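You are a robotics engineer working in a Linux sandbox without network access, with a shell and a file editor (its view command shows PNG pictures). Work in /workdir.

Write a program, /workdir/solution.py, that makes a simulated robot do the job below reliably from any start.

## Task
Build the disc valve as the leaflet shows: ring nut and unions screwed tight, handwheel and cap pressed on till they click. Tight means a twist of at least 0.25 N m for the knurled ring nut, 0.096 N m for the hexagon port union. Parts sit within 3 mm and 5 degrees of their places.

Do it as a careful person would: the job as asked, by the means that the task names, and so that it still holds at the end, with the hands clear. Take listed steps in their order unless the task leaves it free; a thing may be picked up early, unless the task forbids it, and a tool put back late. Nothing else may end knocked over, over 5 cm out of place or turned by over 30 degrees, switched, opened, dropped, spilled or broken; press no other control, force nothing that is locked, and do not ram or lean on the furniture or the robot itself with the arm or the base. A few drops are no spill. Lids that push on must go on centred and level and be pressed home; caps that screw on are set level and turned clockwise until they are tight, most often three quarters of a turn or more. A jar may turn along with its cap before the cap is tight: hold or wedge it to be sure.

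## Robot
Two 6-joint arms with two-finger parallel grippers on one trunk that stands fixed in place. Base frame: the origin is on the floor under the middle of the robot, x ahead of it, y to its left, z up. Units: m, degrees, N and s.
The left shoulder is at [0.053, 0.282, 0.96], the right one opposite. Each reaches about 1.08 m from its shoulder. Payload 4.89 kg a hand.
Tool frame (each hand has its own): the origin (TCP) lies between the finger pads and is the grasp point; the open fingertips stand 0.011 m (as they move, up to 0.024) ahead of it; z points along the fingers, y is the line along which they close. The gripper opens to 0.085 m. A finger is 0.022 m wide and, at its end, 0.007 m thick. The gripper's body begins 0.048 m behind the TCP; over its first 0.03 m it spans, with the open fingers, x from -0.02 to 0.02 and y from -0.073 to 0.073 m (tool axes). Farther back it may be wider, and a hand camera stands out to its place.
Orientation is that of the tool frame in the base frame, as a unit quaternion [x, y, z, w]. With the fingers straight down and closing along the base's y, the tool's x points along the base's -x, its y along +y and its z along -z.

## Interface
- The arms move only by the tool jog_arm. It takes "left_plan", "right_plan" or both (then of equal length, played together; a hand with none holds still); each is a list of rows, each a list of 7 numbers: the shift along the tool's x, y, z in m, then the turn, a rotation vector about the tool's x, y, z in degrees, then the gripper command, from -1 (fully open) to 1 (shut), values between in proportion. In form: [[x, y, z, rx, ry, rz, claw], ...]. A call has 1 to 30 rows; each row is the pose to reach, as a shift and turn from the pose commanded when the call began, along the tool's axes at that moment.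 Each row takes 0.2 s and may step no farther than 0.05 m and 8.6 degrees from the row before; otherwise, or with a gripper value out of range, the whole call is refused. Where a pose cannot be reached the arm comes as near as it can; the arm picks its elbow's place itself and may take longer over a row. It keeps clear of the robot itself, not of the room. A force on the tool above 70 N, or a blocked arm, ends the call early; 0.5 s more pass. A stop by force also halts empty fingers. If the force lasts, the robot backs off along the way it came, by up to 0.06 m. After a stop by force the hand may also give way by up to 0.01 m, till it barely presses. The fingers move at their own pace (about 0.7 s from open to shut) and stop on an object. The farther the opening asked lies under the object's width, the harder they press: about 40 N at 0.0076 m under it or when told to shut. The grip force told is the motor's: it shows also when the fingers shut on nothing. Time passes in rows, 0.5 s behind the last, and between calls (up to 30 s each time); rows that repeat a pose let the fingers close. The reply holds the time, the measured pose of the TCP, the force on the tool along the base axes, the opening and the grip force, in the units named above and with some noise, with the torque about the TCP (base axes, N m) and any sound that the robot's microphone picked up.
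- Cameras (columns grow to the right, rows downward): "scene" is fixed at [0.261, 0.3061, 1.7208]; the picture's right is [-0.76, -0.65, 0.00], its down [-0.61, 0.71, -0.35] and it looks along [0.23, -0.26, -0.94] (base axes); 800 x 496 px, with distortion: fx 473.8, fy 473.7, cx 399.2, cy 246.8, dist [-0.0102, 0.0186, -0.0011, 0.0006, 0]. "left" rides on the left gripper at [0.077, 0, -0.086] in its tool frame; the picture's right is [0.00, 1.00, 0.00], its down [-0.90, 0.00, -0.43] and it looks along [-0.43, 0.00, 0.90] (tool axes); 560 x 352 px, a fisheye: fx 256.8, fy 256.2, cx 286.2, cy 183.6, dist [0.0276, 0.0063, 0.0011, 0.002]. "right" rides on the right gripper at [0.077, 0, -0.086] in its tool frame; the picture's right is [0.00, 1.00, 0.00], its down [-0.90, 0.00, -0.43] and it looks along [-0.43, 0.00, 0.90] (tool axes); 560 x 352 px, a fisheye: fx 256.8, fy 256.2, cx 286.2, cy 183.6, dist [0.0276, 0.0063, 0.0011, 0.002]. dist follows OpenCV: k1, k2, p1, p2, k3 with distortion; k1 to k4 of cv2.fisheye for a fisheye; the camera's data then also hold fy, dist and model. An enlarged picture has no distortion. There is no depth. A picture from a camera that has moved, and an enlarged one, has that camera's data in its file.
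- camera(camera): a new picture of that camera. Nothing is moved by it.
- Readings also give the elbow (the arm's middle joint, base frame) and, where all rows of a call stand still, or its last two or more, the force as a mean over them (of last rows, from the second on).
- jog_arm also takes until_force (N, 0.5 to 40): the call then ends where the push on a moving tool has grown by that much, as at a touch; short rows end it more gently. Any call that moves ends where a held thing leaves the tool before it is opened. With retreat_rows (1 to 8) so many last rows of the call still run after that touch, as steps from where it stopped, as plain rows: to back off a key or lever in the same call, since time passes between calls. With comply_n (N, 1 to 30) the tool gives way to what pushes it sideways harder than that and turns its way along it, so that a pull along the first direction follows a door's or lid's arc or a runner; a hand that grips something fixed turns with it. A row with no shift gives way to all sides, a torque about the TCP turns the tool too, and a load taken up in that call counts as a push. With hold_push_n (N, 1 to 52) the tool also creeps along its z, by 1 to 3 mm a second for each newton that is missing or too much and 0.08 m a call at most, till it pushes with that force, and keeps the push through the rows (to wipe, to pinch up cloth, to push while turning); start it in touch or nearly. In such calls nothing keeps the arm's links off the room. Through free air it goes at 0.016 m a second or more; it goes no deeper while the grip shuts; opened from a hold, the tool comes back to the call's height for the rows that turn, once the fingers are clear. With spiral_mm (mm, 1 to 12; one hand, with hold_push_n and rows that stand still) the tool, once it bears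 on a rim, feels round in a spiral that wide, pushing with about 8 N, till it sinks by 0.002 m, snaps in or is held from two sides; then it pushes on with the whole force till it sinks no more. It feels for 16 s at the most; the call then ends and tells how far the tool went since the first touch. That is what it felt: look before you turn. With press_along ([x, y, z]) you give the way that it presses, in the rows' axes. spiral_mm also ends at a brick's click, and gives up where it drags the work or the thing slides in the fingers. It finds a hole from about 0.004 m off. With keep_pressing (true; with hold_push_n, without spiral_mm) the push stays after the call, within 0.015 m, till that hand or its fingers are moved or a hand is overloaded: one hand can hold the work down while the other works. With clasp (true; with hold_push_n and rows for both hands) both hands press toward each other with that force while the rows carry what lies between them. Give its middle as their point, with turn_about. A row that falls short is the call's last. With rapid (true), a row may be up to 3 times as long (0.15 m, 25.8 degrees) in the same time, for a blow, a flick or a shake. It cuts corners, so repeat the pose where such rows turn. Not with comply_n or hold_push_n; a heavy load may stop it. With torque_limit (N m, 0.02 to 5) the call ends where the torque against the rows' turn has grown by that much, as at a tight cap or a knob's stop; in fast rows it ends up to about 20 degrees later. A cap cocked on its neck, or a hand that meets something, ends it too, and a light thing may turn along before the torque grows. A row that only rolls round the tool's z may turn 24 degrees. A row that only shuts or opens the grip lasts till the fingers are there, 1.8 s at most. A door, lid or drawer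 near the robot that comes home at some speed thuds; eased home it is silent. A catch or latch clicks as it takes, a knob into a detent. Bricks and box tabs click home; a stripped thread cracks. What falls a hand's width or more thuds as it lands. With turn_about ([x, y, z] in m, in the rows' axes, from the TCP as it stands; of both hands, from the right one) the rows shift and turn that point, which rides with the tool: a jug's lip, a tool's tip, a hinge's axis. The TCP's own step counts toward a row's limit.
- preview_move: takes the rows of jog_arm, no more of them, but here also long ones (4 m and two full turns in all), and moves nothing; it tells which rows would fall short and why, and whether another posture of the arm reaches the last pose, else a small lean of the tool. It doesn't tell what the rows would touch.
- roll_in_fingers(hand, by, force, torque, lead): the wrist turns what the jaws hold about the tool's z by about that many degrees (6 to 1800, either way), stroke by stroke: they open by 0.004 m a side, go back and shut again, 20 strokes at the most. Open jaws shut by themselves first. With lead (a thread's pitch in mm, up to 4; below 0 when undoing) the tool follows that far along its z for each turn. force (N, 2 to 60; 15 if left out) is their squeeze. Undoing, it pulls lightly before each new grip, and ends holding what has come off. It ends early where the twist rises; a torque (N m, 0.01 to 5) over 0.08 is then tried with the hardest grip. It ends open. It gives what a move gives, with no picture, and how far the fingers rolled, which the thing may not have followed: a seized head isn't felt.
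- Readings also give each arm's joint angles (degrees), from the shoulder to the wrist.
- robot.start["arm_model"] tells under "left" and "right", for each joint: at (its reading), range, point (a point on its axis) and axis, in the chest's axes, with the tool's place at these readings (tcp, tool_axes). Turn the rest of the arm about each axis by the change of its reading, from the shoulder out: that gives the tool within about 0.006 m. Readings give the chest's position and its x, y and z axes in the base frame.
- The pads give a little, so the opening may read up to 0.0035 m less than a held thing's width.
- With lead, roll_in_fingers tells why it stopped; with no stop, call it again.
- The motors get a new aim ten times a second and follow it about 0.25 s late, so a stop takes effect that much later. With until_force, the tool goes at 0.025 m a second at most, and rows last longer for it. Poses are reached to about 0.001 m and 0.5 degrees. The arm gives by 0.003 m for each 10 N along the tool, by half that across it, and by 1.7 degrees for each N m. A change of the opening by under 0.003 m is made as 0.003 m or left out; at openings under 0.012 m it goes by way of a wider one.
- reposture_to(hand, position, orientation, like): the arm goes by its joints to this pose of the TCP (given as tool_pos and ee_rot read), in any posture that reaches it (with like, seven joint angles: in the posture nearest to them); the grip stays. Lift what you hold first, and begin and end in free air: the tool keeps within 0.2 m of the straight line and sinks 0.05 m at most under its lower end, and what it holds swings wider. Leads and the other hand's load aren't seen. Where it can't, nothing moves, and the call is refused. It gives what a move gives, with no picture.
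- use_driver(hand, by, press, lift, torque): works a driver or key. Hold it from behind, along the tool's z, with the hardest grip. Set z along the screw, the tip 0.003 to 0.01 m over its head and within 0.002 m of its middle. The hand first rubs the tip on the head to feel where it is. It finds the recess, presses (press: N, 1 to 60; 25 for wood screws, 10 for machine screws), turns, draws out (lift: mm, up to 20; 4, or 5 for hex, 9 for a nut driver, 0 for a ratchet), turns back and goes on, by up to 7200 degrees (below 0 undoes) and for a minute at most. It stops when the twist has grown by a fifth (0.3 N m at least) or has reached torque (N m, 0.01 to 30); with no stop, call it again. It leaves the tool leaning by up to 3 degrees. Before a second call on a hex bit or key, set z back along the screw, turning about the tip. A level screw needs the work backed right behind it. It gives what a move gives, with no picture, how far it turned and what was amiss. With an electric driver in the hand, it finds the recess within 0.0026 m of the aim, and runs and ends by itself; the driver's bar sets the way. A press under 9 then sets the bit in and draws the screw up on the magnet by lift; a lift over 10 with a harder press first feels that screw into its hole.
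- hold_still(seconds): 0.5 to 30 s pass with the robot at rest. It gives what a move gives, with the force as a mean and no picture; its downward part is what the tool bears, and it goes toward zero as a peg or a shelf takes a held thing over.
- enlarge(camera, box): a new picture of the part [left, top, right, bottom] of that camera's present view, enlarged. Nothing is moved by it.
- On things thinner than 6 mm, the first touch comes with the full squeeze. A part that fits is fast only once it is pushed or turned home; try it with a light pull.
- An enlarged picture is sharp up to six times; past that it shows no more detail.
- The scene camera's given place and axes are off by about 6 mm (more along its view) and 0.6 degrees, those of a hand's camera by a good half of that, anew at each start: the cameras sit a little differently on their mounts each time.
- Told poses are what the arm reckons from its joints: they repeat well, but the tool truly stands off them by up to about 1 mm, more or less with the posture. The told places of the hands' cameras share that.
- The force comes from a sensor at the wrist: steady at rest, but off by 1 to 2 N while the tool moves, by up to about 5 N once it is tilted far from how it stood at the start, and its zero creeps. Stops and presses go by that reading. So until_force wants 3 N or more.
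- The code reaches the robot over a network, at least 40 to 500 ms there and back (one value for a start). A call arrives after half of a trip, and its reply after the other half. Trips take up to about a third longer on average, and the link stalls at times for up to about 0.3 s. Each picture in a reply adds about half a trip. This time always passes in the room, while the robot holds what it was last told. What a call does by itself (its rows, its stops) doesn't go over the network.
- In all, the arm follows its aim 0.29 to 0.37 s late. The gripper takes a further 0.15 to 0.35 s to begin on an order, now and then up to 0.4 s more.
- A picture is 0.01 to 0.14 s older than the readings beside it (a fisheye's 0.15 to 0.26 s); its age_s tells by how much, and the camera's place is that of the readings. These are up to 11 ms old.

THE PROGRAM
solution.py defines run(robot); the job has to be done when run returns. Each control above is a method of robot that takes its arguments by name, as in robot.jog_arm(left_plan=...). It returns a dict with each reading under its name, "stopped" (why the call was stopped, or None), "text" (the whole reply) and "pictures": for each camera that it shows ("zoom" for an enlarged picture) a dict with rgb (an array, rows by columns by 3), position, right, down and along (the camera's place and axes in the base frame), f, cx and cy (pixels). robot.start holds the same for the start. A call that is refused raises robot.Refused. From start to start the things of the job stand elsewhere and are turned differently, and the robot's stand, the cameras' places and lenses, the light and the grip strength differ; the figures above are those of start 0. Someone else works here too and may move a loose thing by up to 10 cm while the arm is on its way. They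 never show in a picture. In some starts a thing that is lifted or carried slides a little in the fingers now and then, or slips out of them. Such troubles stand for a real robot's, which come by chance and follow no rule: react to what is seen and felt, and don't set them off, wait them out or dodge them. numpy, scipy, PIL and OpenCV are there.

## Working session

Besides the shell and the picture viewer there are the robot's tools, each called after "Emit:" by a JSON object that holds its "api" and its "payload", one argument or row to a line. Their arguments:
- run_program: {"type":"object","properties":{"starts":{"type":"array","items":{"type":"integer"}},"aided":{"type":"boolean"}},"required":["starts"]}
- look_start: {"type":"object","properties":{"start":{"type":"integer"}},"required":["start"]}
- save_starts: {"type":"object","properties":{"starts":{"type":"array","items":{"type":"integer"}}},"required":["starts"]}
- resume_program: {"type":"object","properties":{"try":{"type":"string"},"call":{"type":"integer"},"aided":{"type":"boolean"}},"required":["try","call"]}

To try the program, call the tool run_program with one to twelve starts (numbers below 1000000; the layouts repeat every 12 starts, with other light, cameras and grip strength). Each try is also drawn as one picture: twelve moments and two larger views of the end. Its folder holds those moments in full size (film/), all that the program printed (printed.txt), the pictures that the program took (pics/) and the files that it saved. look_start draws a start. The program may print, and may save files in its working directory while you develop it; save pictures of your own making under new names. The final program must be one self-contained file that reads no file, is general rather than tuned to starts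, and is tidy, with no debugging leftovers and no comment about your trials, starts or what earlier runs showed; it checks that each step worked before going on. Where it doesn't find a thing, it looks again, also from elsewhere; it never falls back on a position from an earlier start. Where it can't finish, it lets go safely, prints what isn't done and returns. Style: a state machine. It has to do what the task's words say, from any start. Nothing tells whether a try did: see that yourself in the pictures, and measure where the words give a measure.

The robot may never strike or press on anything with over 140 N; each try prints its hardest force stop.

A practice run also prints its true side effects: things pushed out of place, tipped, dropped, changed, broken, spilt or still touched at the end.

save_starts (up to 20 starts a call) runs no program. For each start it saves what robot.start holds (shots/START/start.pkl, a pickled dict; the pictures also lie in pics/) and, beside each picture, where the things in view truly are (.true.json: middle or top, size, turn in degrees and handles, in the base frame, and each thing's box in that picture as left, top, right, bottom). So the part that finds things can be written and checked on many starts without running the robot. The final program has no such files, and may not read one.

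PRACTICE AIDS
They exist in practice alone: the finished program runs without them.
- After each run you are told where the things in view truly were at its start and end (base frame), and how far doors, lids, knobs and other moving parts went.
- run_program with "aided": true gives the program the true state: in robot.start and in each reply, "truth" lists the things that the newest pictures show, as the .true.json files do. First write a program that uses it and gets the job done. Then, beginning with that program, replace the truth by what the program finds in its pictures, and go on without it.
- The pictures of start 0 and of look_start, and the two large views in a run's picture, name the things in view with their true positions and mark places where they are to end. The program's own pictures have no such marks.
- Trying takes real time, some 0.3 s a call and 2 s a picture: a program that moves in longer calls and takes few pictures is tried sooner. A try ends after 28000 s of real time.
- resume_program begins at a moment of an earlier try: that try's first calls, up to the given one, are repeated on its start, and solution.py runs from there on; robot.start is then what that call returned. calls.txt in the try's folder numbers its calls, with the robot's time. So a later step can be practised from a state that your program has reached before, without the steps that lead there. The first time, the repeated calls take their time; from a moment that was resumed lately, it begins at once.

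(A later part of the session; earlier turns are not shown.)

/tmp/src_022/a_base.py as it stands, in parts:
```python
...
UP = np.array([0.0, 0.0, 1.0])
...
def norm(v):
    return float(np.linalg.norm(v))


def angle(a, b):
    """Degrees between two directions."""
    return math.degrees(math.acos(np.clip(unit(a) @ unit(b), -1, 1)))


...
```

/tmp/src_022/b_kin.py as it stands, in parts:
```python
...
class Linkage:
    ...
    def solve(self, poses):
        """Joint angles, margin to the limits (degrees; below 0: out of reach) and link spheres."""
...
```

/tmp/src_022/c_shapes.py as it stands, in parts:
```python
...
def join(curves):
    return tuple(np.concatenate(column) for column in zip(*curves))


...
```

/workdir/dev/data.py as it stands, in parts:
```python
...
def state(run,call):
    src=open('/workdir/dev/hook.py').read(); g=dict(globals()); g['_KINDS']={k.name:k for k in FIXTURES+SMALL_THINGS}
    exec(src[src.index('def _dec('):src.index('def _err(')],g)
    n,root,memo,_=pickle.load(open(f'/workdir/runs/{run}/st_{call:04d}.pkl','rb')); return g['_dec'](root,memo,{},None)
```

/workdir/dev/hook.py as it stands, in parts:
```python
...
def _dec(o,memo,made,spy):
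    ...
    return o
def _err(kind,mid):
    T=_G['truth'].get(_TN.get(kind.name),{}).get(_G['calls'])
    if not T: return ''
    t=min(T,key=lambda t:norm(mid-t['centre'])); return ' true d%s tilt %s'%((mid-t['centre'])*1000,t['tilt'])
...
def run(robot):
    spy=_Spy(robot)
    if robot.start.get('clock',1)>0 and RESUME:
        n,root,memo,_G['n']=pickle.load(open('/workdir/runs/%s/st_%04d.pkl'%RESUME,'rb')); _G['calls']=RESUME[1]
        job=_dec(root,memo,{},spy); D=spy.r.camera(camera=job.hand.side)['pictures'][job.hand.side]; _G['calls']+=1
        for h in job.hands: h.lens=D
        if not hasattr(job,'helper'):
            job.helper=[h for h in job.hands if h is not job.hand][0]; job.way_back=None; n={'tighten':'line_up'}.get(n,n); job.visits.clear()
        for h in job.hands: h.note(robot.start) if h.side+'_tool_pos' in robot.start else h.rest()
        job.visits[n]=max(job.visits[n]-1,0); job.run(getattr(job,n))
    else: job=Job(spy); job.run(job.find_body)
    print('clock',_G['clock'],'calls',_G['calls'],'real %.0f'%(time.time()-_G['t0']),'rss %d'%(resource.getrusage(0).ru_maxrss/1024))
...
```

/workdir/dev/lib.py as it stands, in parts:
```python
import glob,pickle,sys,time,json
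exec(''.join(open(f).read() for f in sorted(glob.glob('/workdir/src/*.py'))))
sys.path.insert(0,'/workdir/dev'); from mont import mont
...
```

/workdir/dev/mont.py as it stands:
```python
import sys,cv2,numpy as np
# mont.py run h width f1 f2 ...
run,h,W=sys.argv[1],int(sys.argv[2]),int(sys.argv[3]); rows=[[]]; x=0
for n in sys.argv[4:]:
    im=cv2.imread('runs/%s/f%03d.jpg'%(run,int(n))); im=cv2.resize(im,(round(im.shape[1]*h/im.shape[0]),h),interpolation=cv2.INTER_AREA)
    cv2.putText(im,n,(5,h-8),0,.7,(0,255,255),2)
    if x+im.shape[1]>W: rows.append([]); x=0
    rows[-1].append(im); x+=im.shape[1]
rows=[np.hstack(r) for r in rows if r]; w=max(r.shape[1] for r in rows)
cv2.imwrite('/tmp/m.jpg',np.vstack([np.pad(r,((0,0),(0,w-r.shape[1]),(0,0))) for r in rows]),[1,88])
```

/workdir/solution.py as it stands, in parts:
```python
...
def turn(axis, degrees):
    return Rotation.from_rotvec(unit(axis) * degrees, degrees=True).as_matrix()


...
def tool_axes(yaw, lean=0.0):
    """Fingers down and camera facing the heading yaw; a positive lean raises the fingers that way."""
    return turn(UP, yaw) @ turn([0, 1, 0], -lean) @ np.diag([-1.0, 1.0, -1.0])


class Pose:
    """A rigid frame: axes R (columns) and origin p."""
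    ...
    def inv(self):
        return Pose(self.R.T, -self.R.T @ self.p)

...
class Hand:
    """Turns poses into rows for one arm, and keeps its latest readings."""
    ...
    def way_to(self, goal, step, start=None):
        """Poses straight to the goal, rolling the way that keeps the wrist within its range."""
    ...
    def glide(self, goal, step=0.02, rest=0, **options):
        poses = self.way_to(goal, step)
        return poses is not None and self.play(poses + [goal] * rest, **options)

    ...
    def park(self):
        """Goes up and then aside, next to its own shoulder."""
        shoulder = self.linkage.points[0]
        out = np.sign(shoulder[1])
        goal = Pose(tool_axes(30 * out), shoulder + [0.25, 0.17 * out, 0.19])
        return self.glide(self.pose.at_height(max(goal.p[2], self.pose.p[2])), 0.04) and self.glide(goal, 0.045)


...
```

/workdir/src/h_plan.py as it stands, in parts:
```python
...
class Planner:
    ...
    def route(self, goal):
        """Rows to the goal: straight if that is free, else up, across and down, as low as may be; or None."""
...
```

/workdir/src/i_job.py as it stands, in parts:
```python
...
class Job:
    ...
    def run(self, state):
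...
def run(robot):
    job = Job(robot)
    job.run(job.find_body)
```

View /tmp/m.jpg

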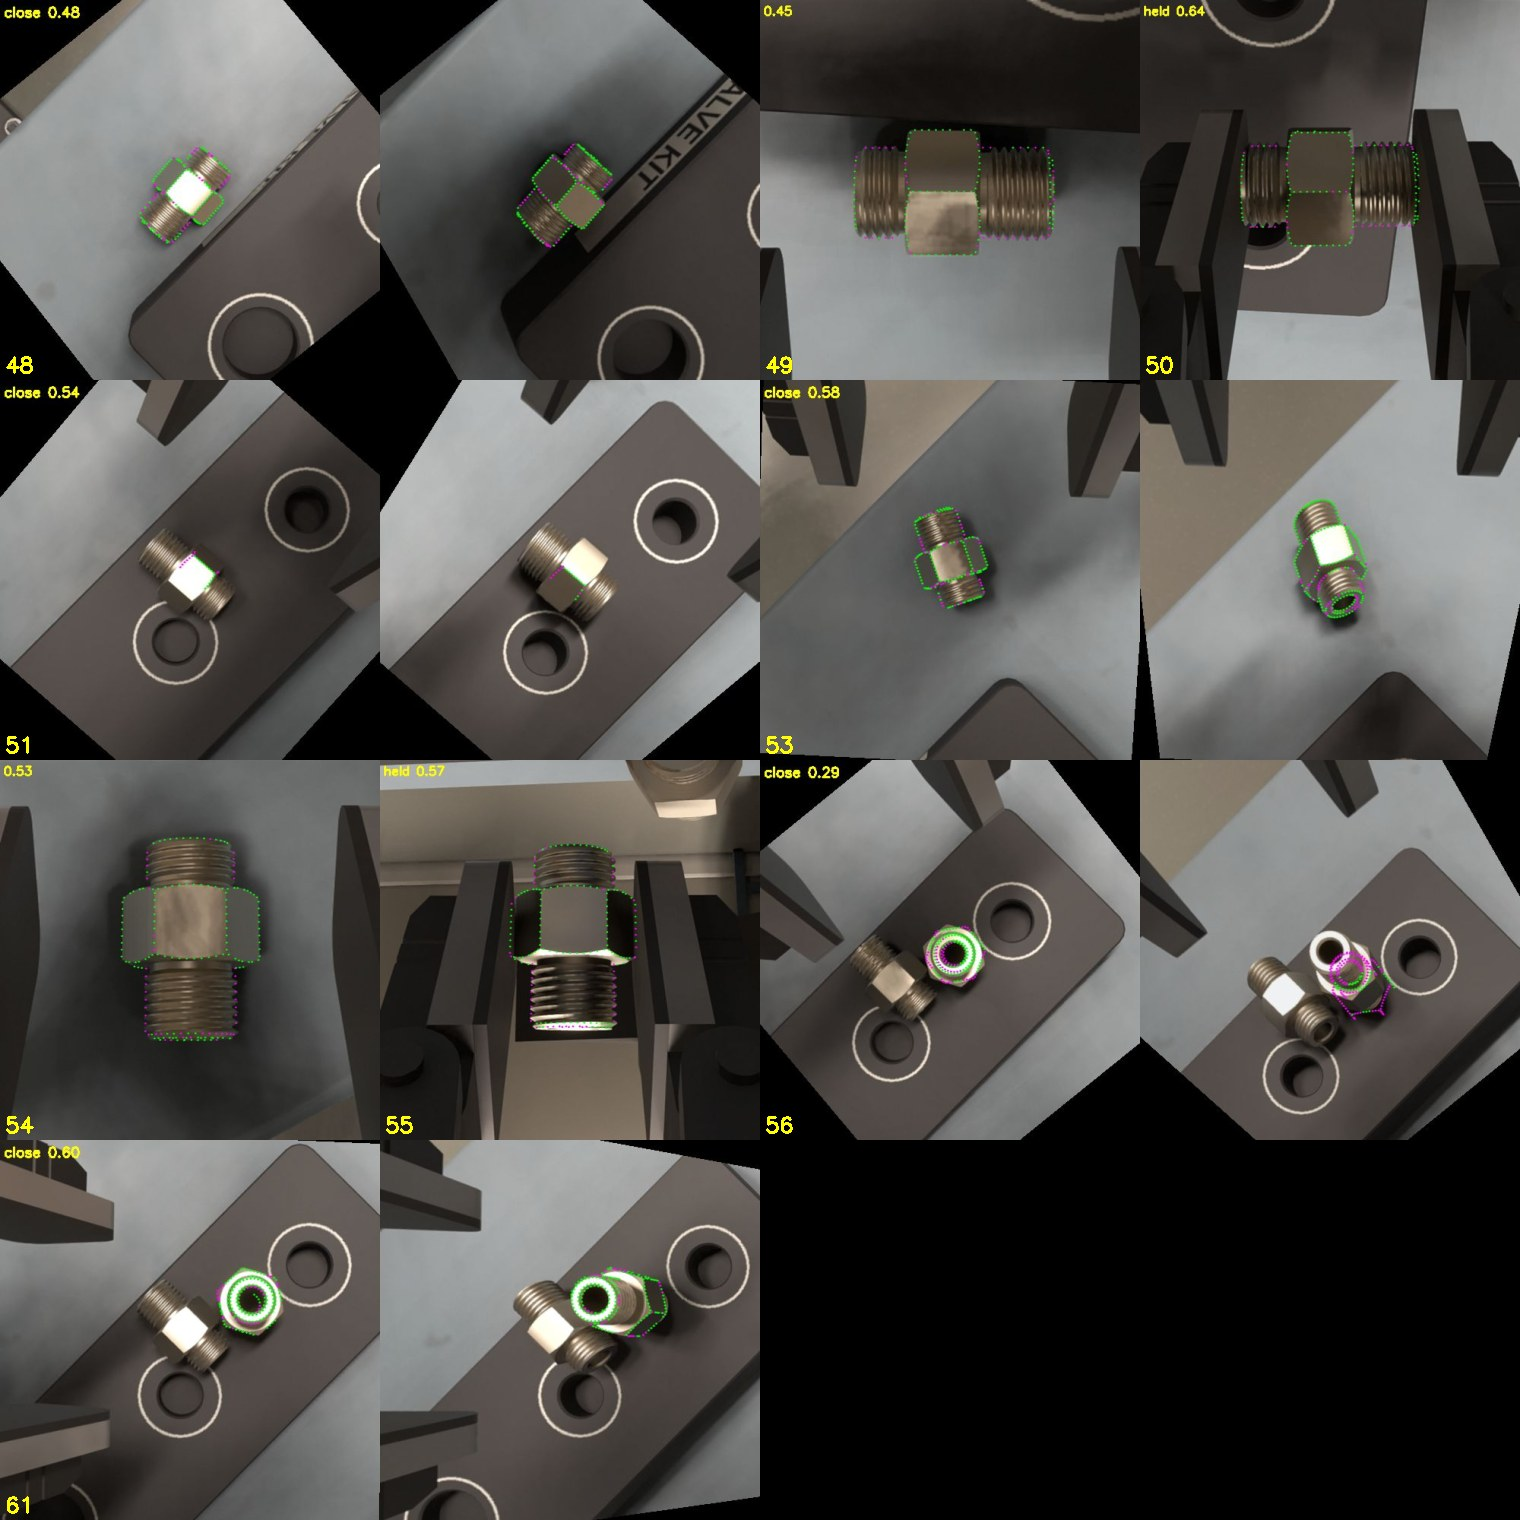

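```bash
cd /workdir; cat > dev/ld.py <<'EOF'
import pickle,glob,json,sys,os
os.chdir('/tmp')
exec(''.join(open(f).read() for f in sorted(glob.glob('/workdir/src/*.py'))))
_h=open('/workdir/dev/hook.py').read()
exec(_h[:_h.index('def _err')])
def load(run,call):
    n,root,memo,_=pickle.load(open('/workdir/runs/%s/st_%04d.pkl'%(run,call),'rb')); return n,_dec(root,memo,{},None)
EOF
cat > /tmp/q.py <<'EOF'
exec(open('/workdir/dev/ld.py').read())
for c in (434,436,452,453,455,460,464,484):
    n,j=load('024_start15',c); h=j.hand
    J,m,_,_=h.linkage.solve([h.pose]); print(c,n,h.side,h.pose.p*1000,'yaw %.0f lean %.0f'%(h.yaw,angle(h.pose.z,-UP)),J[0],m,'helper',j.helper.pose.p*1000)
    if n=='pick':
        g=j.grasp.hover; J,m,_,_=h.linkage.solve([g]); print('   hover',g.p*1000,g.z,J[0],m)
        way=j.planner.route(g); J,m,_,_=h.linkage.solve(way); print(np.column_stack([J,m])[::3])
print(h.linkage.limits)
EOF
python3 /tmp/q.py; ls runs/024_start15/film
```

```text
434 pick right [447.4 116.6 852. ] yaw -181 lean 8 [  40.6   34.    88.4  116.5   84.9 -138.5] [36.5] helper [ 308.7  590.7 1147.6]
   hover [417.9 124.7 816.6] [ 0.5 -0.5 -0.6] [ 60.6  45.9  84.5 112.9 137.6 113. ] [30.4]
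[[  41.3   34.1   88.4  117.    86.7 -130.2   44.8]
 [  43.6   34.5   88.5  118.1   92.  -105.4   69.6]
 [  45.8   35.1   88.5  119.    97.4  -80.6   70.6]
 [  48.    35.9   88.4  119.6  102.8  -55.8   65.2]
 [  50.2   36.9   88.1  119.8  108.2  -31.    59.8]
 [  52.3   38.1   87.8  119.7  113.5   -6.1   54.5]
 [  54.3   39.5   87.3  119.2  118.9   19.    49.1]
 [  56.2   41.1   86.7  118.2  124.1   44.2   43.9]
 [  58.    42.8   86.   116.8  129.3   69.7   38.7]
 [  59.6   44.6   85.2  114.7  134.3   95.5   33.7]
 [  60.6   45.9   84.5  112.9  137.6  113.    30.4]]
436 recover right [419.2 124.1 818. ] yaw -37 lean 47 [ 59.9  44.9  85.1 114.5 135.3 100.2] [32.7] helper [ 308.7  590.7 1147.6]
452 pick right [427.6  96.2 851.4] yaw 87 lean 8 [ 40.2  27.2 103.6 136.4  84.4 -46.8] [60.4] helper [ 308.7  590.7 1147.6]
   hover [417.9 124.4 816.6] [ 0.5 -0.5 -0.6] [ 60.6  45.8  84.6 113.  137.7 -67.1] [30.3]
[[ 42.7  28.2 102.5 136.3  90.2 -49.4  61.5]
 [ 49.9  32.5  98.  133.4 107.3 -57.2  60.7]
 [ 56.   38.6  92.1 126.2 123.3 -63.7  44.7]
 [ 60.6  45.8  84.6 113.  137.7 -67.1  30.3]]
453 recover right [418.7 123.4 818.6] yaw -226 lean 47 [ 59.8  44.4  86.1 116.2 135.  -66.8] [33.] helper [ 308.7  590.7 1147.6]
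455 survey right [419.  123.7 858.5] yaw -226 lean 47 [ 59.8  41.1  85.  111.8 135.  -66.8] [33.] helper [ 308.7  590.7 1147.6]
460 recover right [ 669.2  -30.3 1184.7] yaw -3 lean 10 [20.6 44.5 18.8 53.9 86.1 22.9] [3.8] helper [ 308.7  590.7 1147.6]
464 recover right [ 666.8  -31.8 1209.8] yaw -3 lean 10 [20.5 51.9 -0.  43.  86.1 22.9] [-15.] helper [ 308.7  590.7 1147.6]
484 recover right [ 654.4  -38.8 1246. ] yaw -3 lean 8 [20.1 47.4  3.2 44.4 85.3 22.4] [-11.8] helper [ 308.7  590.7 1147.6]
[[-170.  170.]
 [ -95.  112.]
 [   2.  164.]
 [ -66.  273.]
 [-170.  170.]
 [-175.  175.]]
00_0s.png
01_32s.png
02_85s.png
03_110s.png
04_159s.png
05_201s.png
06_300s.png
07_376s.png
08_541s.png
09_691s.png
10_901s.png
11_970s.png
```

View /workdir/runs/024_start15/film.png

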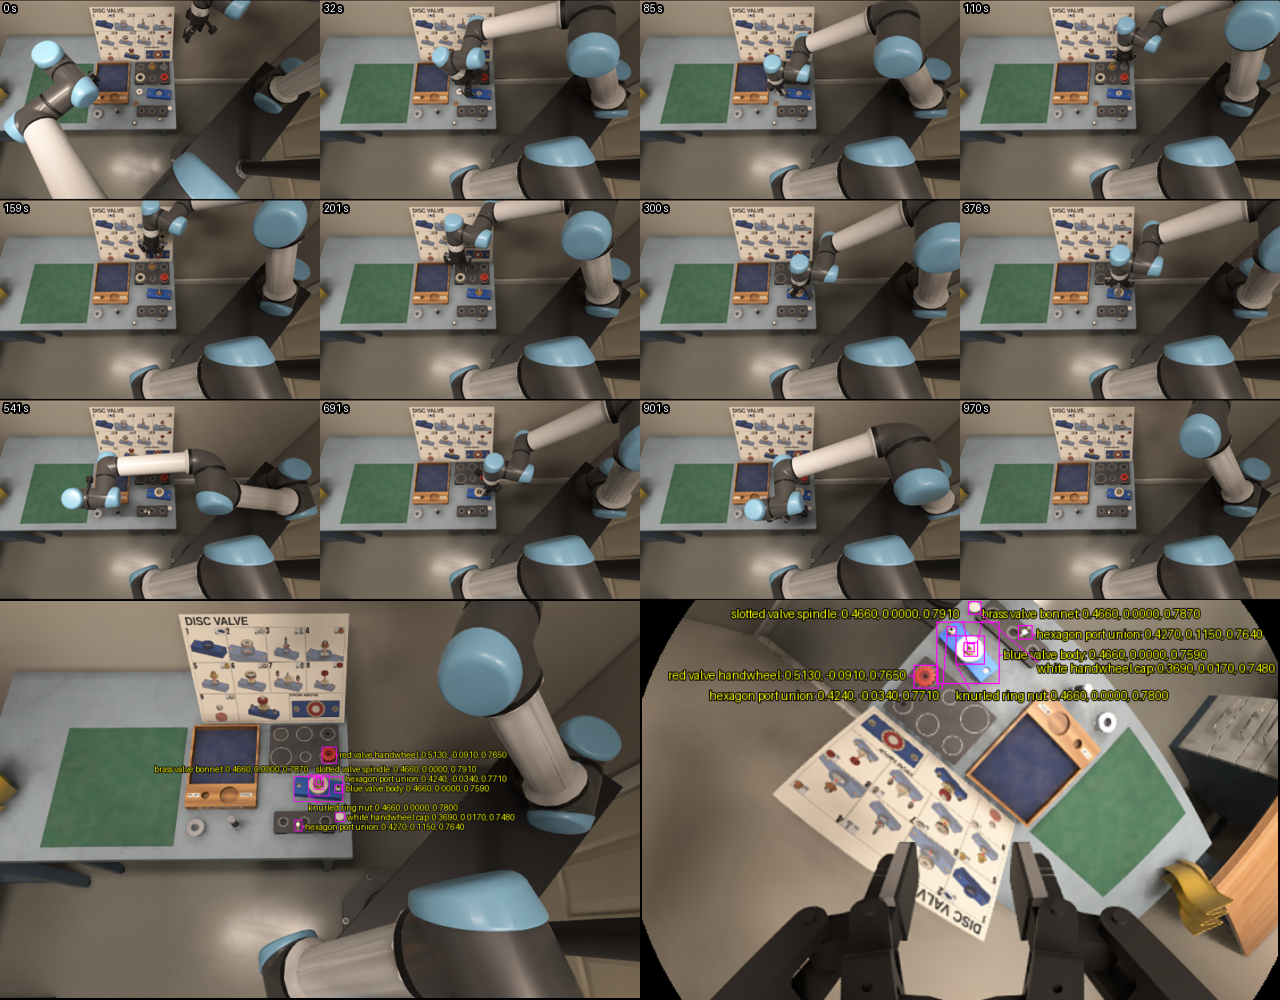

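```bash
cd /workdir; for s in 12 25 26; do echo "=== $s"; grep -B6 -A3 -E "TROUBLE" runs/024_start$s/log.txt | grep -v twist_to | cut -c1-210; done
```

```text
=== 12
 392.8     short glide <genexpr> [7.7 0.8]
 403.9     short withdraw_helper tighten [5.1 0.3]
 403.9 TROUBLE the other hand cannot get back
 403.9 == recover ring nut call 192 real 799 rss 337
 410.6 == survey ring nut call 197 real 805 rss 337
 419.6     stock eaflet 68, e body 73, e case 82,  board 71,  board 52, dwheel 61,  gauge 48,  gauge 36, cap 60,  union 39,  union 30
=== 25
 166.8     close 0.66 f026 moved [-1.   0.6 -1.7] tilt 0 foot 29.8  true d[-0.8  0.8  0.9] tilt 0
 166.8 == check bearing call 88 real 285 rss 354
 169.0     body True 0.77 f027 [-0.4  0.2  0. ] 46.7  true d[-0.4  0.3  1.1] tilt 0
 169.0     part True 0.79 f028 [ 0.   0.2 31.3] tilt 0.6 spin -7  true d[-0.4  0.4  2.4] tilt 0
 169.0 == inspect bonnet call 91 real 291 rss 354
 174.4     close 0.49 f029 moved [ 0.9 -0.5 -1.6] tilt 114 foot -0.9  true d[-0.4  0.6 -0.3] tilt 114
 174.4 TROUBLE the bonnet is not where it was
 174.4 == recover bonnet call 95 real 299 rss 354
 179.8 == survey bonnet call 97 real 303 rss 354
 189.3     stock eaflet 64, e body 75, e case 86,  board 74,  board 71, dwheel 63, bonnet LOST,  gauge LOST, ng nut 80,  gauge 40, cap 60,  union 44,  union 39
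--
 211.6     f031
 211.6 == survey bonnet call 117 real 381 rss 418
 232.4     stock eaflet 69, e body 74, e case 88,  board 79,  board 47, dwheel 58, bonnet 45,  gauge LOST, ng nut 80,  gauge 39, cap 58,  union 49,  union 44
 232.4     f032
 232.4 == inspect bonnet call 127 real 424 rss 429
 253.6     close 0.49 f033 moved [ 1.2 -0.7 -0.5] tilt 114 foot 0.2  true d[-0.1  0.3  0.7] tilt 114
 253.6 TROUBLE the bonnet is not where it was
 253.6 == recover bonnet call 131 real 442 rss 429
 259.1 == survey bonnet call 133 real 446 rss 429
 273.7     stock eaflet 58, e body 67, e case 86,  board 69,  board 75, dwheel 41, bonnet LOST,  gauge 47, ng nut 81,  gauge 37, cap 58,  union 30,  union 45
--
 273.7 == survey bonnet call 144 real 483 rss 429
 312.0     stock eaflet 53, e body 73, e case 86,  board 72,  board 78, dwheel 67, bonnet LOST,  gauge 54, ng nut 80,  gauge 42, cap 68,  union 42,  union 37
 312.0     f035
 312.0 == survey bonnet call 156 real 530 rss 429
 331.8    ! jog_arm stopped in row 8 (right hand): the arm was blocked (forearm on something outside); the commanded pose is now t
 331.8     short go survey [6.4 1.2]
 331.8 TROUBLE the hand was stopped on its way
 331.8 == recover bonnet call 162 real 546 rss 429
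 334.7 == survey bonnet call 164 real 548 rss 429
 344.4     stock eaflet 61, e body 74, e case 77,  board 73,  board 83, dwheel 69, bonnet LOST,  gauge 45, ng nut 80,  gauge 39, cap 77,  union 44,  union 34
=== 26
 659.9     feel False [-0.3 -0.3  0.5] F [ 0.4 -0.2  0.6]
 661.6 == set_down port union call 319 real 1325 rss 348
 667.0     held True 0.66 f067 [-1.2  0.5  1.9] 0.6 deg w 26.7  true d[-0.1  0.8 -2.4] tilt 89
 671.9     feel False [ 0.1 -0.1  0.5] F [0.5 0.2 0.3]
 675.2 == inspect port union call 325 real 1354 rss 348
 679.4     close 0.48 f068 moved [  1.1   0.6 -15.6] tilt 90 foot -1.5  true d[  0.9   2.  -16.3] tilt 90
 679.4 TROUBLE the port union is not where it was
 679.4 == recover port union call 329 real 1365 rss 348
 686.5 == survey port union call 331 real 1370 rss 348
 695.7     stock eaflet 59, e body 74, e case 87,  board 77,  board 58, dwheel 66,  gauge LOST,  gauge 38, cap 60,  union 22
 695.7     f069
 695.7 == inspect port union call 341 real 1393 rss 360
 708.7     close 0.08 f070 moved [ 20.6 -24.3  -0. ] tilt 75 foot -1.4  true d[-141.    10.9  -14.7] tilt 90
 708.7 TROUBLE the port union is not where it was
 708.7 == recover port union call 345 real 1409 rss 360
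 714.5 == survey port union call 347 real 1413 rss 360
 725.9     stock eaflet 68, e body 72, e case 88,  board 80,  board 50, dwheel 66,  gauge 45,  gauge 40, cap 69,  union 29
 725.9     f071
 725.9 == inspect port union call 357 real 1453 rss 360
 752.0     close 0.11 f072 moved [-24.7 -25.4   2.5] tilt 90 foot 11.4  true d[-176.6  -40.4   -3.1] tilt 90
 752.0 TROUBLE the port union is not where it was
 752.0 == recover port union call 361 real 1477 rss 360
 758.7 == survey port union call 363 real 1483 rss 360
 768.2     stock eaflet 67, e body 73, e case 84,  board 80,  board 47, dwheel 62,  gauge 45,  gauge LOST, cap 58,  union 46
```

```bash
cd /workdir; sed -n 1,95p runs/024_start25/log.txt | grep -v twist_to | cut -c1-190; python3 dev/mont.py 024_start25 420 1700 29 33 25 26 28
```

```text
   0.0 == find_body seat call 0 real 0 rss 120
  10.8     stock eaflet 76, e body 63, e case 88,  board 68,  board 68, dwheel LOST, bonnet LOST,  gauge LOST, ng nut LOST, seat LOST, pindle LOST, earing LOST,  gauge LOST, cap LOST,  union
  10.8     f001
  10.8 == calibrate seat call 7 real 33 rss 166
  24.5     calibrate 0.77 [2.2 2.5 0.9] f002
  27.4     calibrate 0.72 [ 4.2  4.4 -0.1] f003
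  30.8     calibrate 0.78 [0.3 1.2 2.9] f004
  35.9     calibrate 0.77 [5.9 5.1 1.1] f005
  43.7     calibrate 0.79 [0.6 6.8 1.1] f006
  43.7     mount [ 75.5  -0.2 -92.3] [491.9   2.1 741.1] rms 0.21
  43.7 == survey seat call 17 real 69 rss 167
  52.8     stock eaflet 45, e body 74, e case 87,  board 69,  board 70, dwheel 62, bonnet 49,  gauge 41, ng nut 85, seat 64, pindle 57, earing 66,  gauge 40, cap 62,  union 43,  union 37
  52.8     f007
  52.8 == inspect seat call 27 real 136 rss 354
  83.2     close 0.69 f008 moved [-0.6 -1.7  0.4] tilt 0 foot 16.2  true d[-0.3 -0.1  1.3] tilt 0
  83.2     plan w36+14 lean 0 fit
  83.2 == pick seat call 31 real 158 rss 354
  86.9     pick 0.81 [0.1 0.1 0. ] f009
  90.5     feel False [ 0.1  0.3 -0.4] F [-0.3  0.   0.2]
  92.7 == place seat call 36 real 170 rss 354
  97.1     held True 0.72 f010 [-0.1  0.  -0.1] 0.3 deg w 35.9  true d[-0.1 -0.4  1.4] tilt 0
  97.1     body True 0.67 f011 [ 0.3 -0.2  0. ] 46.8  true d[ 0.2 -0.1  1.1] tilt 0
 101.1     feel False [0.1 0.1 0. ] F [ 0.  -0.1  0.1]
 103.6 == check seat call 43 real 191 rss 354
 105.0     body True 0.76 f012 [-0.1  0.3 -0.1] 46.8  true d[0.1 0.2 1.1] tilt 0
 105.0     part True 0.79 f013 [ 0.1 -0.1 16. ] tilt 0.0 spin -2  true d[0.2 0.2 1.1] tilt 0
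 105.0 == inspect spindle call 46 real 201 rss 354
 110.7     close 0.61 f014 moved [-1.4 -1.1 -0.6] tilt 0 foot 7.4  true d[-0.5 -0.2  0.5] tilt 0
 110.7     plan w12+14 lean 0 fit
 110.7 == pick spindle call 50 real 209 rss 354
 114.2     pick 0.63 [-0.3  0.4  0.1] f015
 117.6     feel False [ 0.3 -0.  -0.5] F [ 0.  -0.1  0.3]
 118.9 == place spindle call 55 real 219 rss 354
 122.5     held True 0.59 f016 [ 0.2 -0.3 -0.7] 0.3 deg w 11.5  true d[-0.2  0.5  1. ] tilt 0
 122.5     body True 0.71 f017 [-0.  -0.  -0.1] 46.7  true d[0.  0.2 1.1] tilt 0
 127.7     feel False [0.4 0.1 2. ] F [0.2 0.5 4.3]
 130.7 == check spindle call 62 real 235 rss 354
 133.0     body True 0.79 f018 [-0.   0.1 -0.1] 46.7  true d[0.  0.3 1.1] tilt 0
 133.0     part True 0.71 f019 [-0.   0.1 18.1] tilt 0.2 spin -0  true d[0.1 0.2 1.2] tilt 0
 133.0 == inspect bearing call 65 real 240 rss 354
 138.1     close 0.67 f020 moved [-0.8 -0.4 -1.2] tilt 0 foot 15.3  true d[-0.4  0.6  0.5] tilt 0
 138.1     plan w17+14 lean 0 fit
 138.1 == pick bearing call 69 real 246 rss 354
 141.3     pick 0.70 [0.1 0.3 0.1] f021
 144.9     feel False [-0.4 -0.1 -0.7] F [ 0.2 -0.2  0.3]
 146.3 == place bearing call 74 real 254 rss 354
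 149.7     held True 0.66 f022 [-0.   0.3  0. ] 0.5 deg w 16.8  true d[-0.1  0.1  0.1] tilt 0
 149.7     body True 0.76 f023 [-0.3  0.1 -0.1] 46.7  true d[-0.2  0.4  1.1] tilt 0
 156.6     feel False [-0.1  0.6 -0.4] F [-0.1 -0.7  0.5]
 159.1 == check bearing call 81 real 272 rss 354
 161.7     body True 0.78 f024 [ 0.2 -0.3 -0. ] 46.8  true d[-0.   0.1  1.1] tilt 0
 161.7     part True 0.70 f025 [ 0.2  0.1 31.5] tilt 0.7 spin 6  true d[0.2 0.2 2.6] tilt 0
 161.7 == inspect bearing call 84 real 278 rss 354
 166.8     close 0.66 f026 moved [-1.   0.6 -1.7] tilt 0 foot 29.8  true d[-0.8  0.8  0.9] tilt 0
 166.8 == check bearing call 88 real 285 rss 354
 169.0     body True 0.77 f027 [-0.4  0.2  0. ] 46.7  true d[-0.4  0.3  1.1] tilt 0
 169.0     part True 0.79 f028 [ 0.   0.2 31.3] tilt 0.6 spin -7  true d[-0.4  0.4  2.4] tilt 0
 169.0 == inspect bonnet call 91 real 291 rss 354
 174.4     close 0.49 f029 moved [ 0.9 -0.5 -1.6] tilt 114 foot -0.9  true d[-0.4  0.6 -0.3] tilt 114
 174.4 TROUBLE the bonnet is not where it was
 174.4 == recover bonnet call 95 real 299 rss 354
 179.8 == survey bonnet call 97 real 303 rss 354
 189.3     stock eaflet 64, e body 75, e case 86,  board 74,  board 71, dwheel 63, bonnet LOST,  gauge LOST, ng nut 80,  gauge 40, cap 60,  union 44,  union 39
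 189.3     f030
 189.3 == survey bonnet call 107 real 334 rss 362
 211.6     stock eaflet 69, e body 75, e case 87,  board 79,  board 58, dwheel 62, bonnet LOST,  gauge 47, ng nut 82,  gauge 40, cap 60,  union 47,  union 40
 211.6     f031
 211.6 == survey bonnet call 117 real 381 rss 418
 232.4     stock eaflet 69, e body 74, e case 88,  board 79,  board 47, dwheel 58, bonnet 45,  gauge LOST, ng nut 80,  gauge 39, cap 58,  union 49,  union 44
 232.4     f032
 232.4 == inspect bonnet call 127 real 424 rss 429
 253.6     close 0.49 f033 moved [ 1.2 -0.7 -0.5] tilt 114 foot 0.2  true d[-0.1  0.3  0.7] tilt 114
 253.6 TROUBLE the bonnet is not where it was
 253.6 == recover bonnet call 131 real 442 rss 429
 259.1 == survey bonnet call 133 real 446 rss 429
 273.7     stock eaflet 58, e body 67, e case 86,  board 69,  board 75, dwheel 41, bonnet LOST,  gauge 47, ng nut 81,  gauge 37, cap 58,  union 30,  union 45
 273.7     f034
 273.7 == survey bonnet call 144 real 483 rss 429
 312.0     stock eaflet 53, e body 73, e case 86,  board 72,  board 78, dwheel 67, bonnet LOST,  gauge 54, ng nut 80,  gauge 42, cap 68,  union 42,  union 37
 312.0     f035
 312.0 == survey bonnet call 156 real 530 rss 429
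 331.8    ! jog_arm stopped in row 8 (right hand): the arm was blocked (forearm on something outside); the commanded pose is now t
 331.8     short go survey [6.4 1.2]
 331.8 TROUBLE the hand was stopped on its way
 331.8 == recover bonnet call 162 real 546 rss 429
 334.7 == survey bonnet call 164 real 548 rss 429
 344.4     stock eaflet 61, e body 74, e case 77,  board 73,  board 83, dwheel 69, bonnet LOST,  gauge 45, ng nut 80,  gauge 39, cap 77,  union 44,  union 34
 344.4     f036
 344.4 == survey bonnet call 174 real 579 rss 429
 367.4     stock eaflet 65, e body 74, e case 83,  board 71,  board 57, dwheel 61, bonnet LOST,  gauge 45, ng nut 79,  gauge 43, cap 61,  union 44,  union 40
 367.4     f037
 367.4 == survey bonnet call 184 real 618 rss 435
 392.6     stock eaflet 70, e body 74, e case 74,  board 81,  board 68, dwheel 67, bonnet 46,  gauge LOST, ng nut 85,  gauge 38, cap 61,  union 44,  union 43
 392.6     f038
 392.6 == inspect bonnet call 194 real 658 rss 435
```

View /tmp/m.jpg

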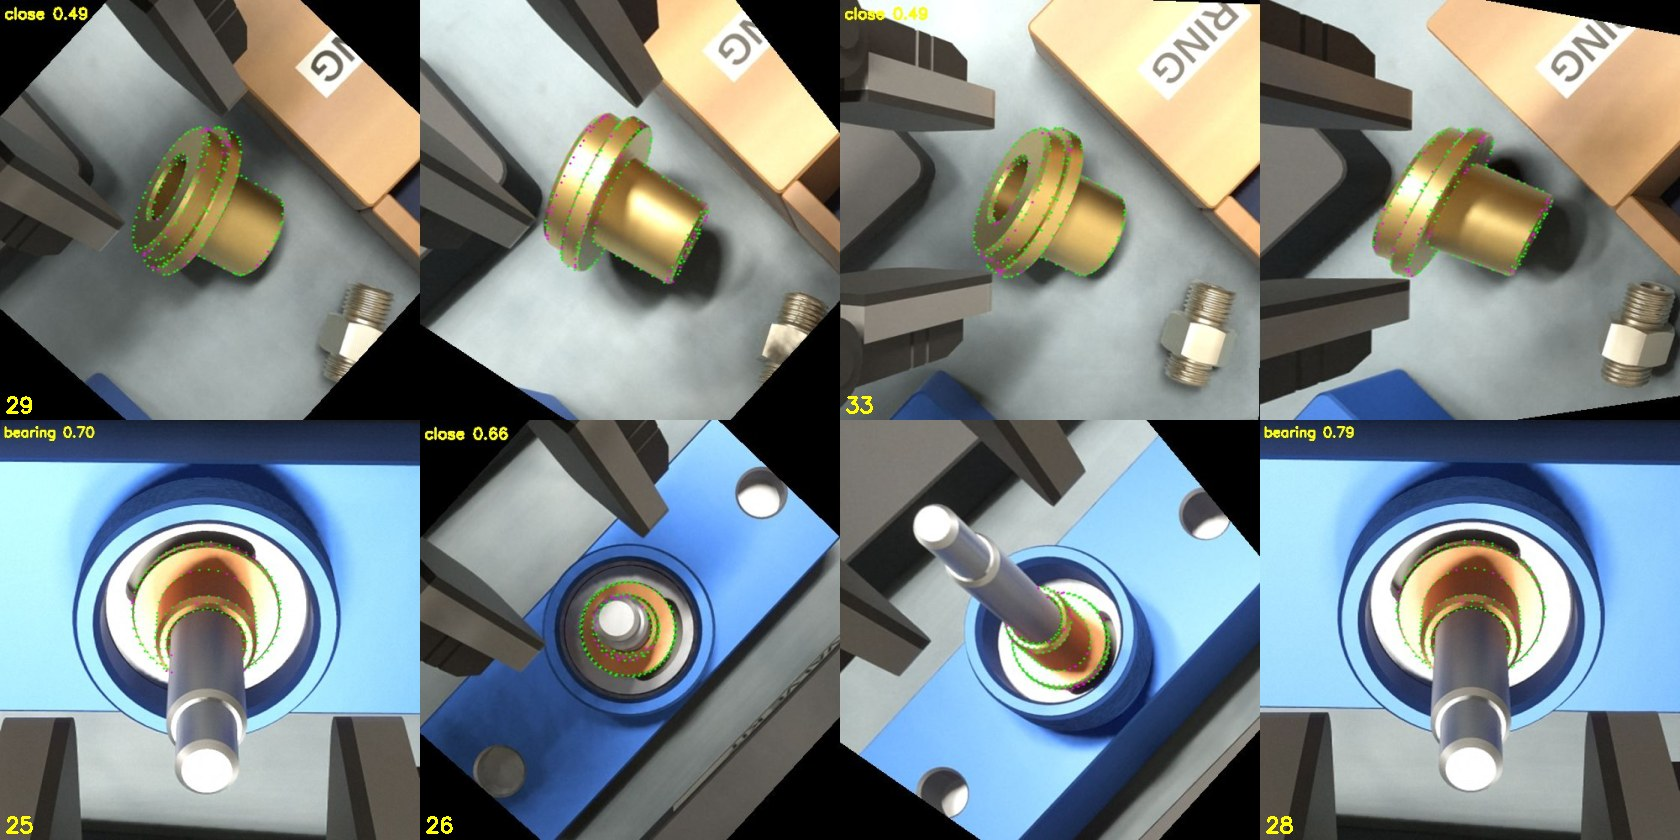

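```bash
cd /workdir; cat > dev/stats.py <<'EOF'
import re,glob,sys,collections,numpy as np
D=collections.defaultdict(list)
for f in sorted(sum([glob.glob('runs/%s_start*/log.txt'%r) for r in sys.argv[1:]],[])):
    kind=None
    for l in open(f):
        m=re.search(r'== \w+ (.*) call',l)
        if m: kind=m.group(1); continue
        m=re.search(r' (close|held|part|pick|body) (True |False )?(0\.\d+)',l)
        if not m: continue
        d=re.search(r'true d\[([^\]]*)\]',l); e=np.linalg.norm([float(x) for x in d.group(1).split()]) if d else -1
        t=re.search(r'tilt (\d+)',l); lying=m.group(1)=='close' and t and int(t.group(1))>40
        D[m.group(1),kind if m.group(1)!='body' else '', 'lying' if lying else ''].append((float(m.group(3)),e,f.split('/')[1][:3]+'/'+f.split('/')[1][9:]+':'+re.search(r'f\d\d\d',l).group(0)))
for k in sorted(D):
    g=sorted(s for s,e,_ in D[k] if e<3.5); b=[(s,round(e),w) for s,e,w in D[k] if e>=3.5]
    print(k,len(g),'low',g[:4],'med',np.median(g) if g else None,'BAD' if b else '',b if b else '')
EOF
python3 dev/stats.py 022 023 024
```

```text
('body', '', '') 510 low [0.58, 0.58, 0.59, 0.59] med 0.725 BAD [(0.33, 15, '022/1:f117'), (0.25, 16, '022/1:f120'), (0.26, 16, '022/1:f123'), (0.25, 17, '022/1:f126'), (0.21, 12, '023/2:f065')]
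('close', 'bearing', '') 16 low [0.63, 0.64, 0.66, 0.66] med 0.67  
('close', 'bonnet', '') 18 low [0.61, 0.64, 0.65, 0.65] med 0.675  
('close', 'bonnet', 'lying') 9 low [0.49, 0.49, 0.51, 0.52] med 0.54  
('close', 'cap', '') 15 low [0.65, 0.66, 0.68, 0.69] med 0.74  
('close', 'cap', 'lying') 0 low [] med None BAD [(0.49, 228, '022/0:f115')]
('close', 'handwheel', '') 14 low [0.6, 0.64, 0.64, 0.68] med 0.71  
('close', 'port union', '') 33 low [0.57, 0.57, 0.57, 0.58] med 0.62 BAD [(0.24, 270, '022/0:f069'), (0.29, 15, '024/15:f056')]
('close', 'port union', 'lying') 50 low [0.44, 0.44, 0.44, 0.44] med 0.48 BAD [(0.17, 312, '022/0:f073'), (0.2, 45, '022/0:f075'), (0.13, 337, '022/0:f077'), (0.54, 19, '024/15:f051'), (0.38, 278, '024/15:f059'), (0.13, 151, '024/15:f081'), (0.48, 16, '024/26:f068'), (0.08, 142, '024/26:f070'), (0.11, 181, '024/26:f072')]
('close', 'ring nut', '') 15 low [0.63, 0.65, 0.66, 0.7] med 0.73  
('close', 'seat', '') 15 low [0.54, 0.59, 0.65, 0.69] med 0.7  
('close', 'seat', 'lying') 1 low [0.68] med 0.68  
('close', 'spindle', '') 17 low [0.53, 0.54, 0.55, 0.56] med 0.61  
('held', 'bearing', '') 17 low [0.56, 0.58, 0.58, 0.6] med 0.63  
('held', 'bonnet', '') 23 low [0.63, 0.65, 0.66, 0.67] med 0.73  
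('held', 'cap', '') 19 low [0.48, 0.5, 0.52, 0.53] med 0.55  
('held', 'handwheel', '') 14 low [0.6, 0.61, 0.61, 0.66] med 0.725  
('held', 'port union', '') 71 low [0.46, 0.48, 0.48, 0.49] med 0.63 BAD [(0.6, 7, '023/7:f053'), (0.63, 5, '024/23:f056'), (0.59, 6, '024/26:f048')]
('held', 'ring nut', '') 15 low [0.65, 0.66, 0.66, 0.67] med 0.69  
('held', 'seat', '') 18 low [0.64, 0.64, 0.64, 0.65] med 0.67  
('held', 'spindle', '') 16 low [0.44, 0.48, 0.49, 0.5] med 0.575  
('part', 'bearing', '') 16 low [0.68, 0.7, 0.74, 0.74] med 0.79  
('part', 'bonnet', '') 15 low [0.71, 0.72, 0.73, 0.74] med 0.79  
('part', 'cap', '') 30 low [0.64, 0.72, 0.72, 0.73] med 0.82  
('part', 'handwheel', '') 28 low [0.77, 0.77, 0.77, 0.78] med 0.845  
('part', 'port union', '') 174 low [0.6, 0.6, 0.6, 0.6] med 0.72  
('part', 'ring nut', '') 75 low [0.59, 0.6, 0.61, 0.62] med 0.76  
('part', 'seat', '') 18 low [0.59, 0.6, 0.62, 0.69] med 0.755  
('part', 'spindle', '') 15 low [0.54, 0.58, 0.59, 0.62] med 0.68  
('pick', 'bearing', '') 15 low [0.63, 0.65, 0.67, 0.68] med 0.7  
('pick', 'bonnet', '') 25 low [0.51, 0.63, 0.63, 0.65] med 0.72  
('pick', 'cap', '') 15 low [0.68, 0.7, 0.71, 0.72] med 0.75  
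('pick', 'handwheel', '') 14 low [0.67, 0.68, 0.69, 0.78] med 0.815  
('pick', 'port union', '') 80 low [0.44, 0.45, 0.47, 0.48] med 0.595  
('pick', 'ring nut', '') 15 low [0.74, 0.75, 0.77, 0.8] med 0.83  
('pick', 'seat', '') 16 low [0.72, 0.72, 0.72, 0.73] med 0.755  
('pick', 'spindle', '') 17 low [0.57, 0.59, 0.59, 0.6] med 0.64  
```

```bash
cd /workdir; cat > dev/mont.py <<'EOF'
import sys,cv2,numpy as np
# mont.py h width run/start:n ...
h,W=int(sys.argv[1]),int(sys.argv[2]); rows=[[]]; x=0
for a in sys.argv[3:]:
    if ':' in a: run,n=a.split(':'); run=run.replace('/','_start')
    else: n=a
    im=cv2.imread('runs/%s/f%03d.jpg'%(run,int(n))); im=cv2.resize(im,(round(im.shape[1]*h/im.shape[0]),h),interpolation=cv2.INTER_AREA)
    cv2.putText(im,a,(5,h-8),0,.7,(0,255,255),2)
    if x+im.shape[1]>W: rows.append([]); x=0
    rows[-1].append(im); x+=im.shape[1]
rows=[np.hstack(r) for r in rows if r]; w=max(r.shape[1] for r in rows)
cv2.imwrite('/tmp/m.jpg',np.vstack([np.pad(r,((0,0),(0,w-r.shape[1]),(0,0))) for r in rows]),[1,88])
EOF
python3 dev/mont.py 380 1540 024/15:59 022/0:115 023/7:53 024/23:56 024/26:48; grep -h -B3 -A4 f056 runs/024_start23/log.txt | cut -c1-170;  grep -h -B3 -A4 f048 runs/024_start26/log.txt | cut -c1-170
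```

```text
 460.5     pick 0.48 [ 0.  -0.3 -0. ] f055
 464.0     feel False [0.2 0.1 0.1] F [-0.4 -1.4 -3.4]
 465.5 == set_down port union call 247 real 881 rss 352
 469.6     held True 0.63 f056 [-2.8 -0.1  4.3] 3.1 deg w 19.5  true d[ 1.3 -4.3 -1.6] tilt 0
 474.4    ! jog_arm stopped in row 5 (left hand): the force on the tool changed by as much as was asked; the commanded pose now li
 474.4     feel True [0.3 0.4 1.6] F [-0.6  2.6  3.8]
 477.3 == inspect port union call 253 real 898 rss 352
 483.1     close 0.61 f057 moved [-1.2  4.  -0.1] tilt 0 foot 15.5  true d[-0.1 -0.4 -0.3] tilt 0
 424.6     pick 0.57 [-0.1 -0.1 -0.1] f047
 428.6     feel False [-0.1  0.3 -0. ] F [0.7 0.6 2.4]
 430.0 == set_down port union call 211 real 899 rss 348
 435.5     held True 0.59 f048 [-3.2  0.   5.4] 2.1 deg w 19.5  true d[ 2.5 -5.  -2.3] tilt 0
 440.6     feel False [0.6 0.  0.9] F [ 0.6  0.1 -0.2]
 443.8 == inspect port union call 217 real 915 rss 348
 449.9     close 0.66 f049 moved [-2.1  5.   1.3] tilt 0 foot 16.2  true d[0.2 0.  0.4] tilt 0
 449.9     plan w13+14 lean 0 fit
```

View /tmp/m.jpg

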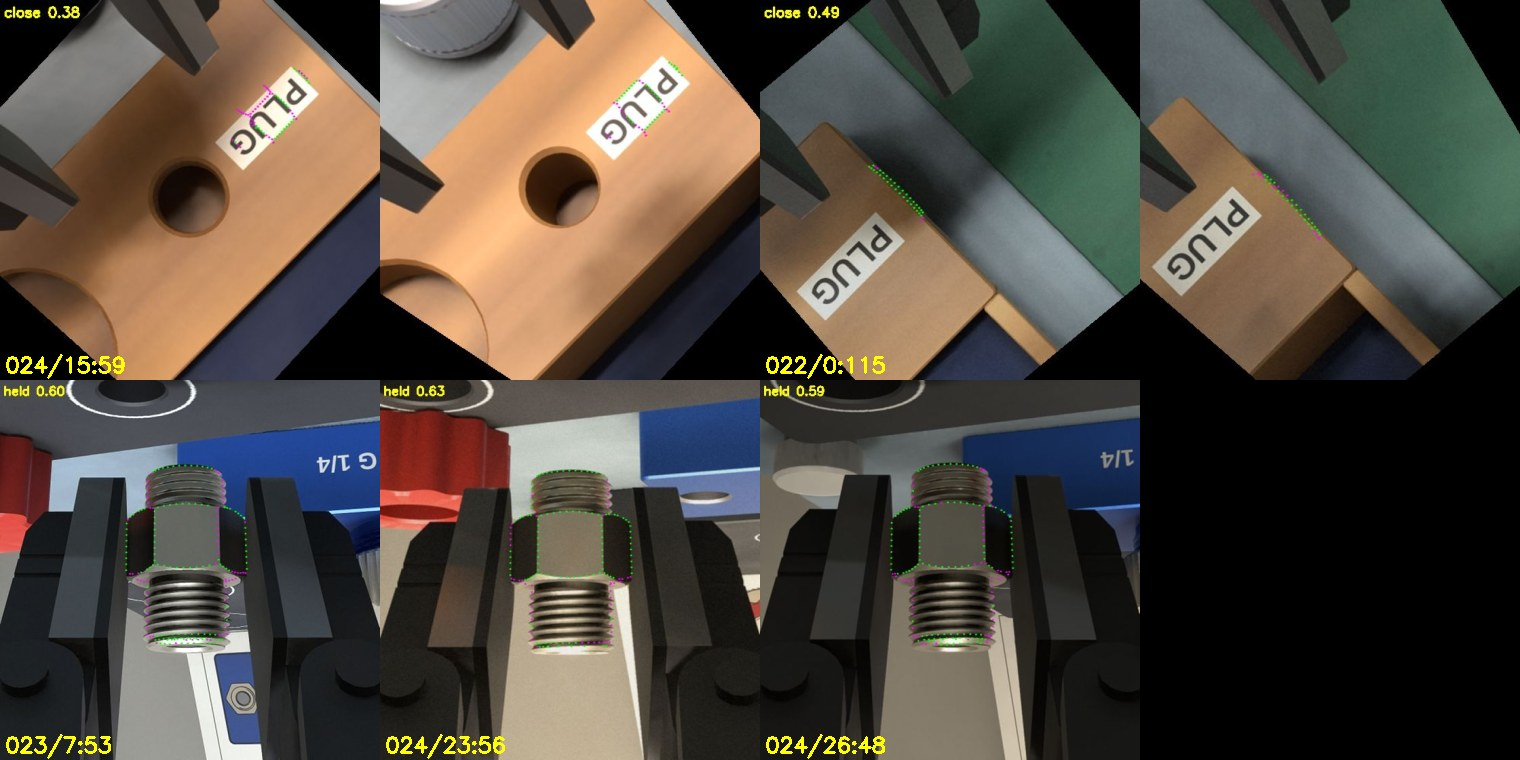

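```bash
cd /workdir
cat > /tmp/x.py <<'EOF'

def run(robot):
    np.set_printoptions(precision=1,suppress=True,linewidth=200)
    L,R=Hand(robot,'left'),Hand(robot,'right')
    L.park()
    def pv(h,goal):
        poses=h.way_to(goal,0.05); poses=poses[::max(1,math.ceil(len(poses)/28))]+[goal]
        steps=[h.pose.inv@p for p in poses]
        rows=[[*s.p.tolist(),*Rotation.from_matrix(s.R).as_rotvec(degrees=True).tolist(),-1] for s in steps]
        r=robot.preview_move(**{h.side+'_plan':rows}); return r
    R.glide(Pose(tool_axes(0),[0.43,0.1,0.95]),0.04,2)
    def tool(p,head,lean,roll): return Pose(tool_axes(head,lean)@turn(UP,roll),p)
    first=True
    for p,head,lean,roll in [([.418,.124,.817],-45,50,0),([.418,.124,.817],-45,50,180),([.418,.124,.817],-45,45,0),([.418,.124,.817],-45,57,0),([.45,.05,.817],-45,50,0),([.45,.05,.817],-45,57,0),([.5,-.1,.817],-70,50,0),([.5,-.1,.817],-70,57,0),([.5,-.1,.817],-70,65,0),([.418,.124,.817],135,55,0),([.418,.124,.817],45,55,0),([.418,.124,.817],-135,55,0),([.418,.124,.817],0,55,0),([.418,.124,.817],-20,55,0),([.3,.2,.817],0,0,0),([.3,.2,.817],-45,25,0)]:
        g=tool(p,head,lean,roll); J,m,_,_=R.linkage.solve([g]); r=pv(R,g)
        if first: print({k:v for k,v in r.items() if k!='text'}); first=False
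        print(p,head,lean,roll,J[0],'|',r['text'][:420].replace('\n',' / '))
EOF
cat src/*.py /tmp/x.py > solution.py
```

```text
(no output)
```

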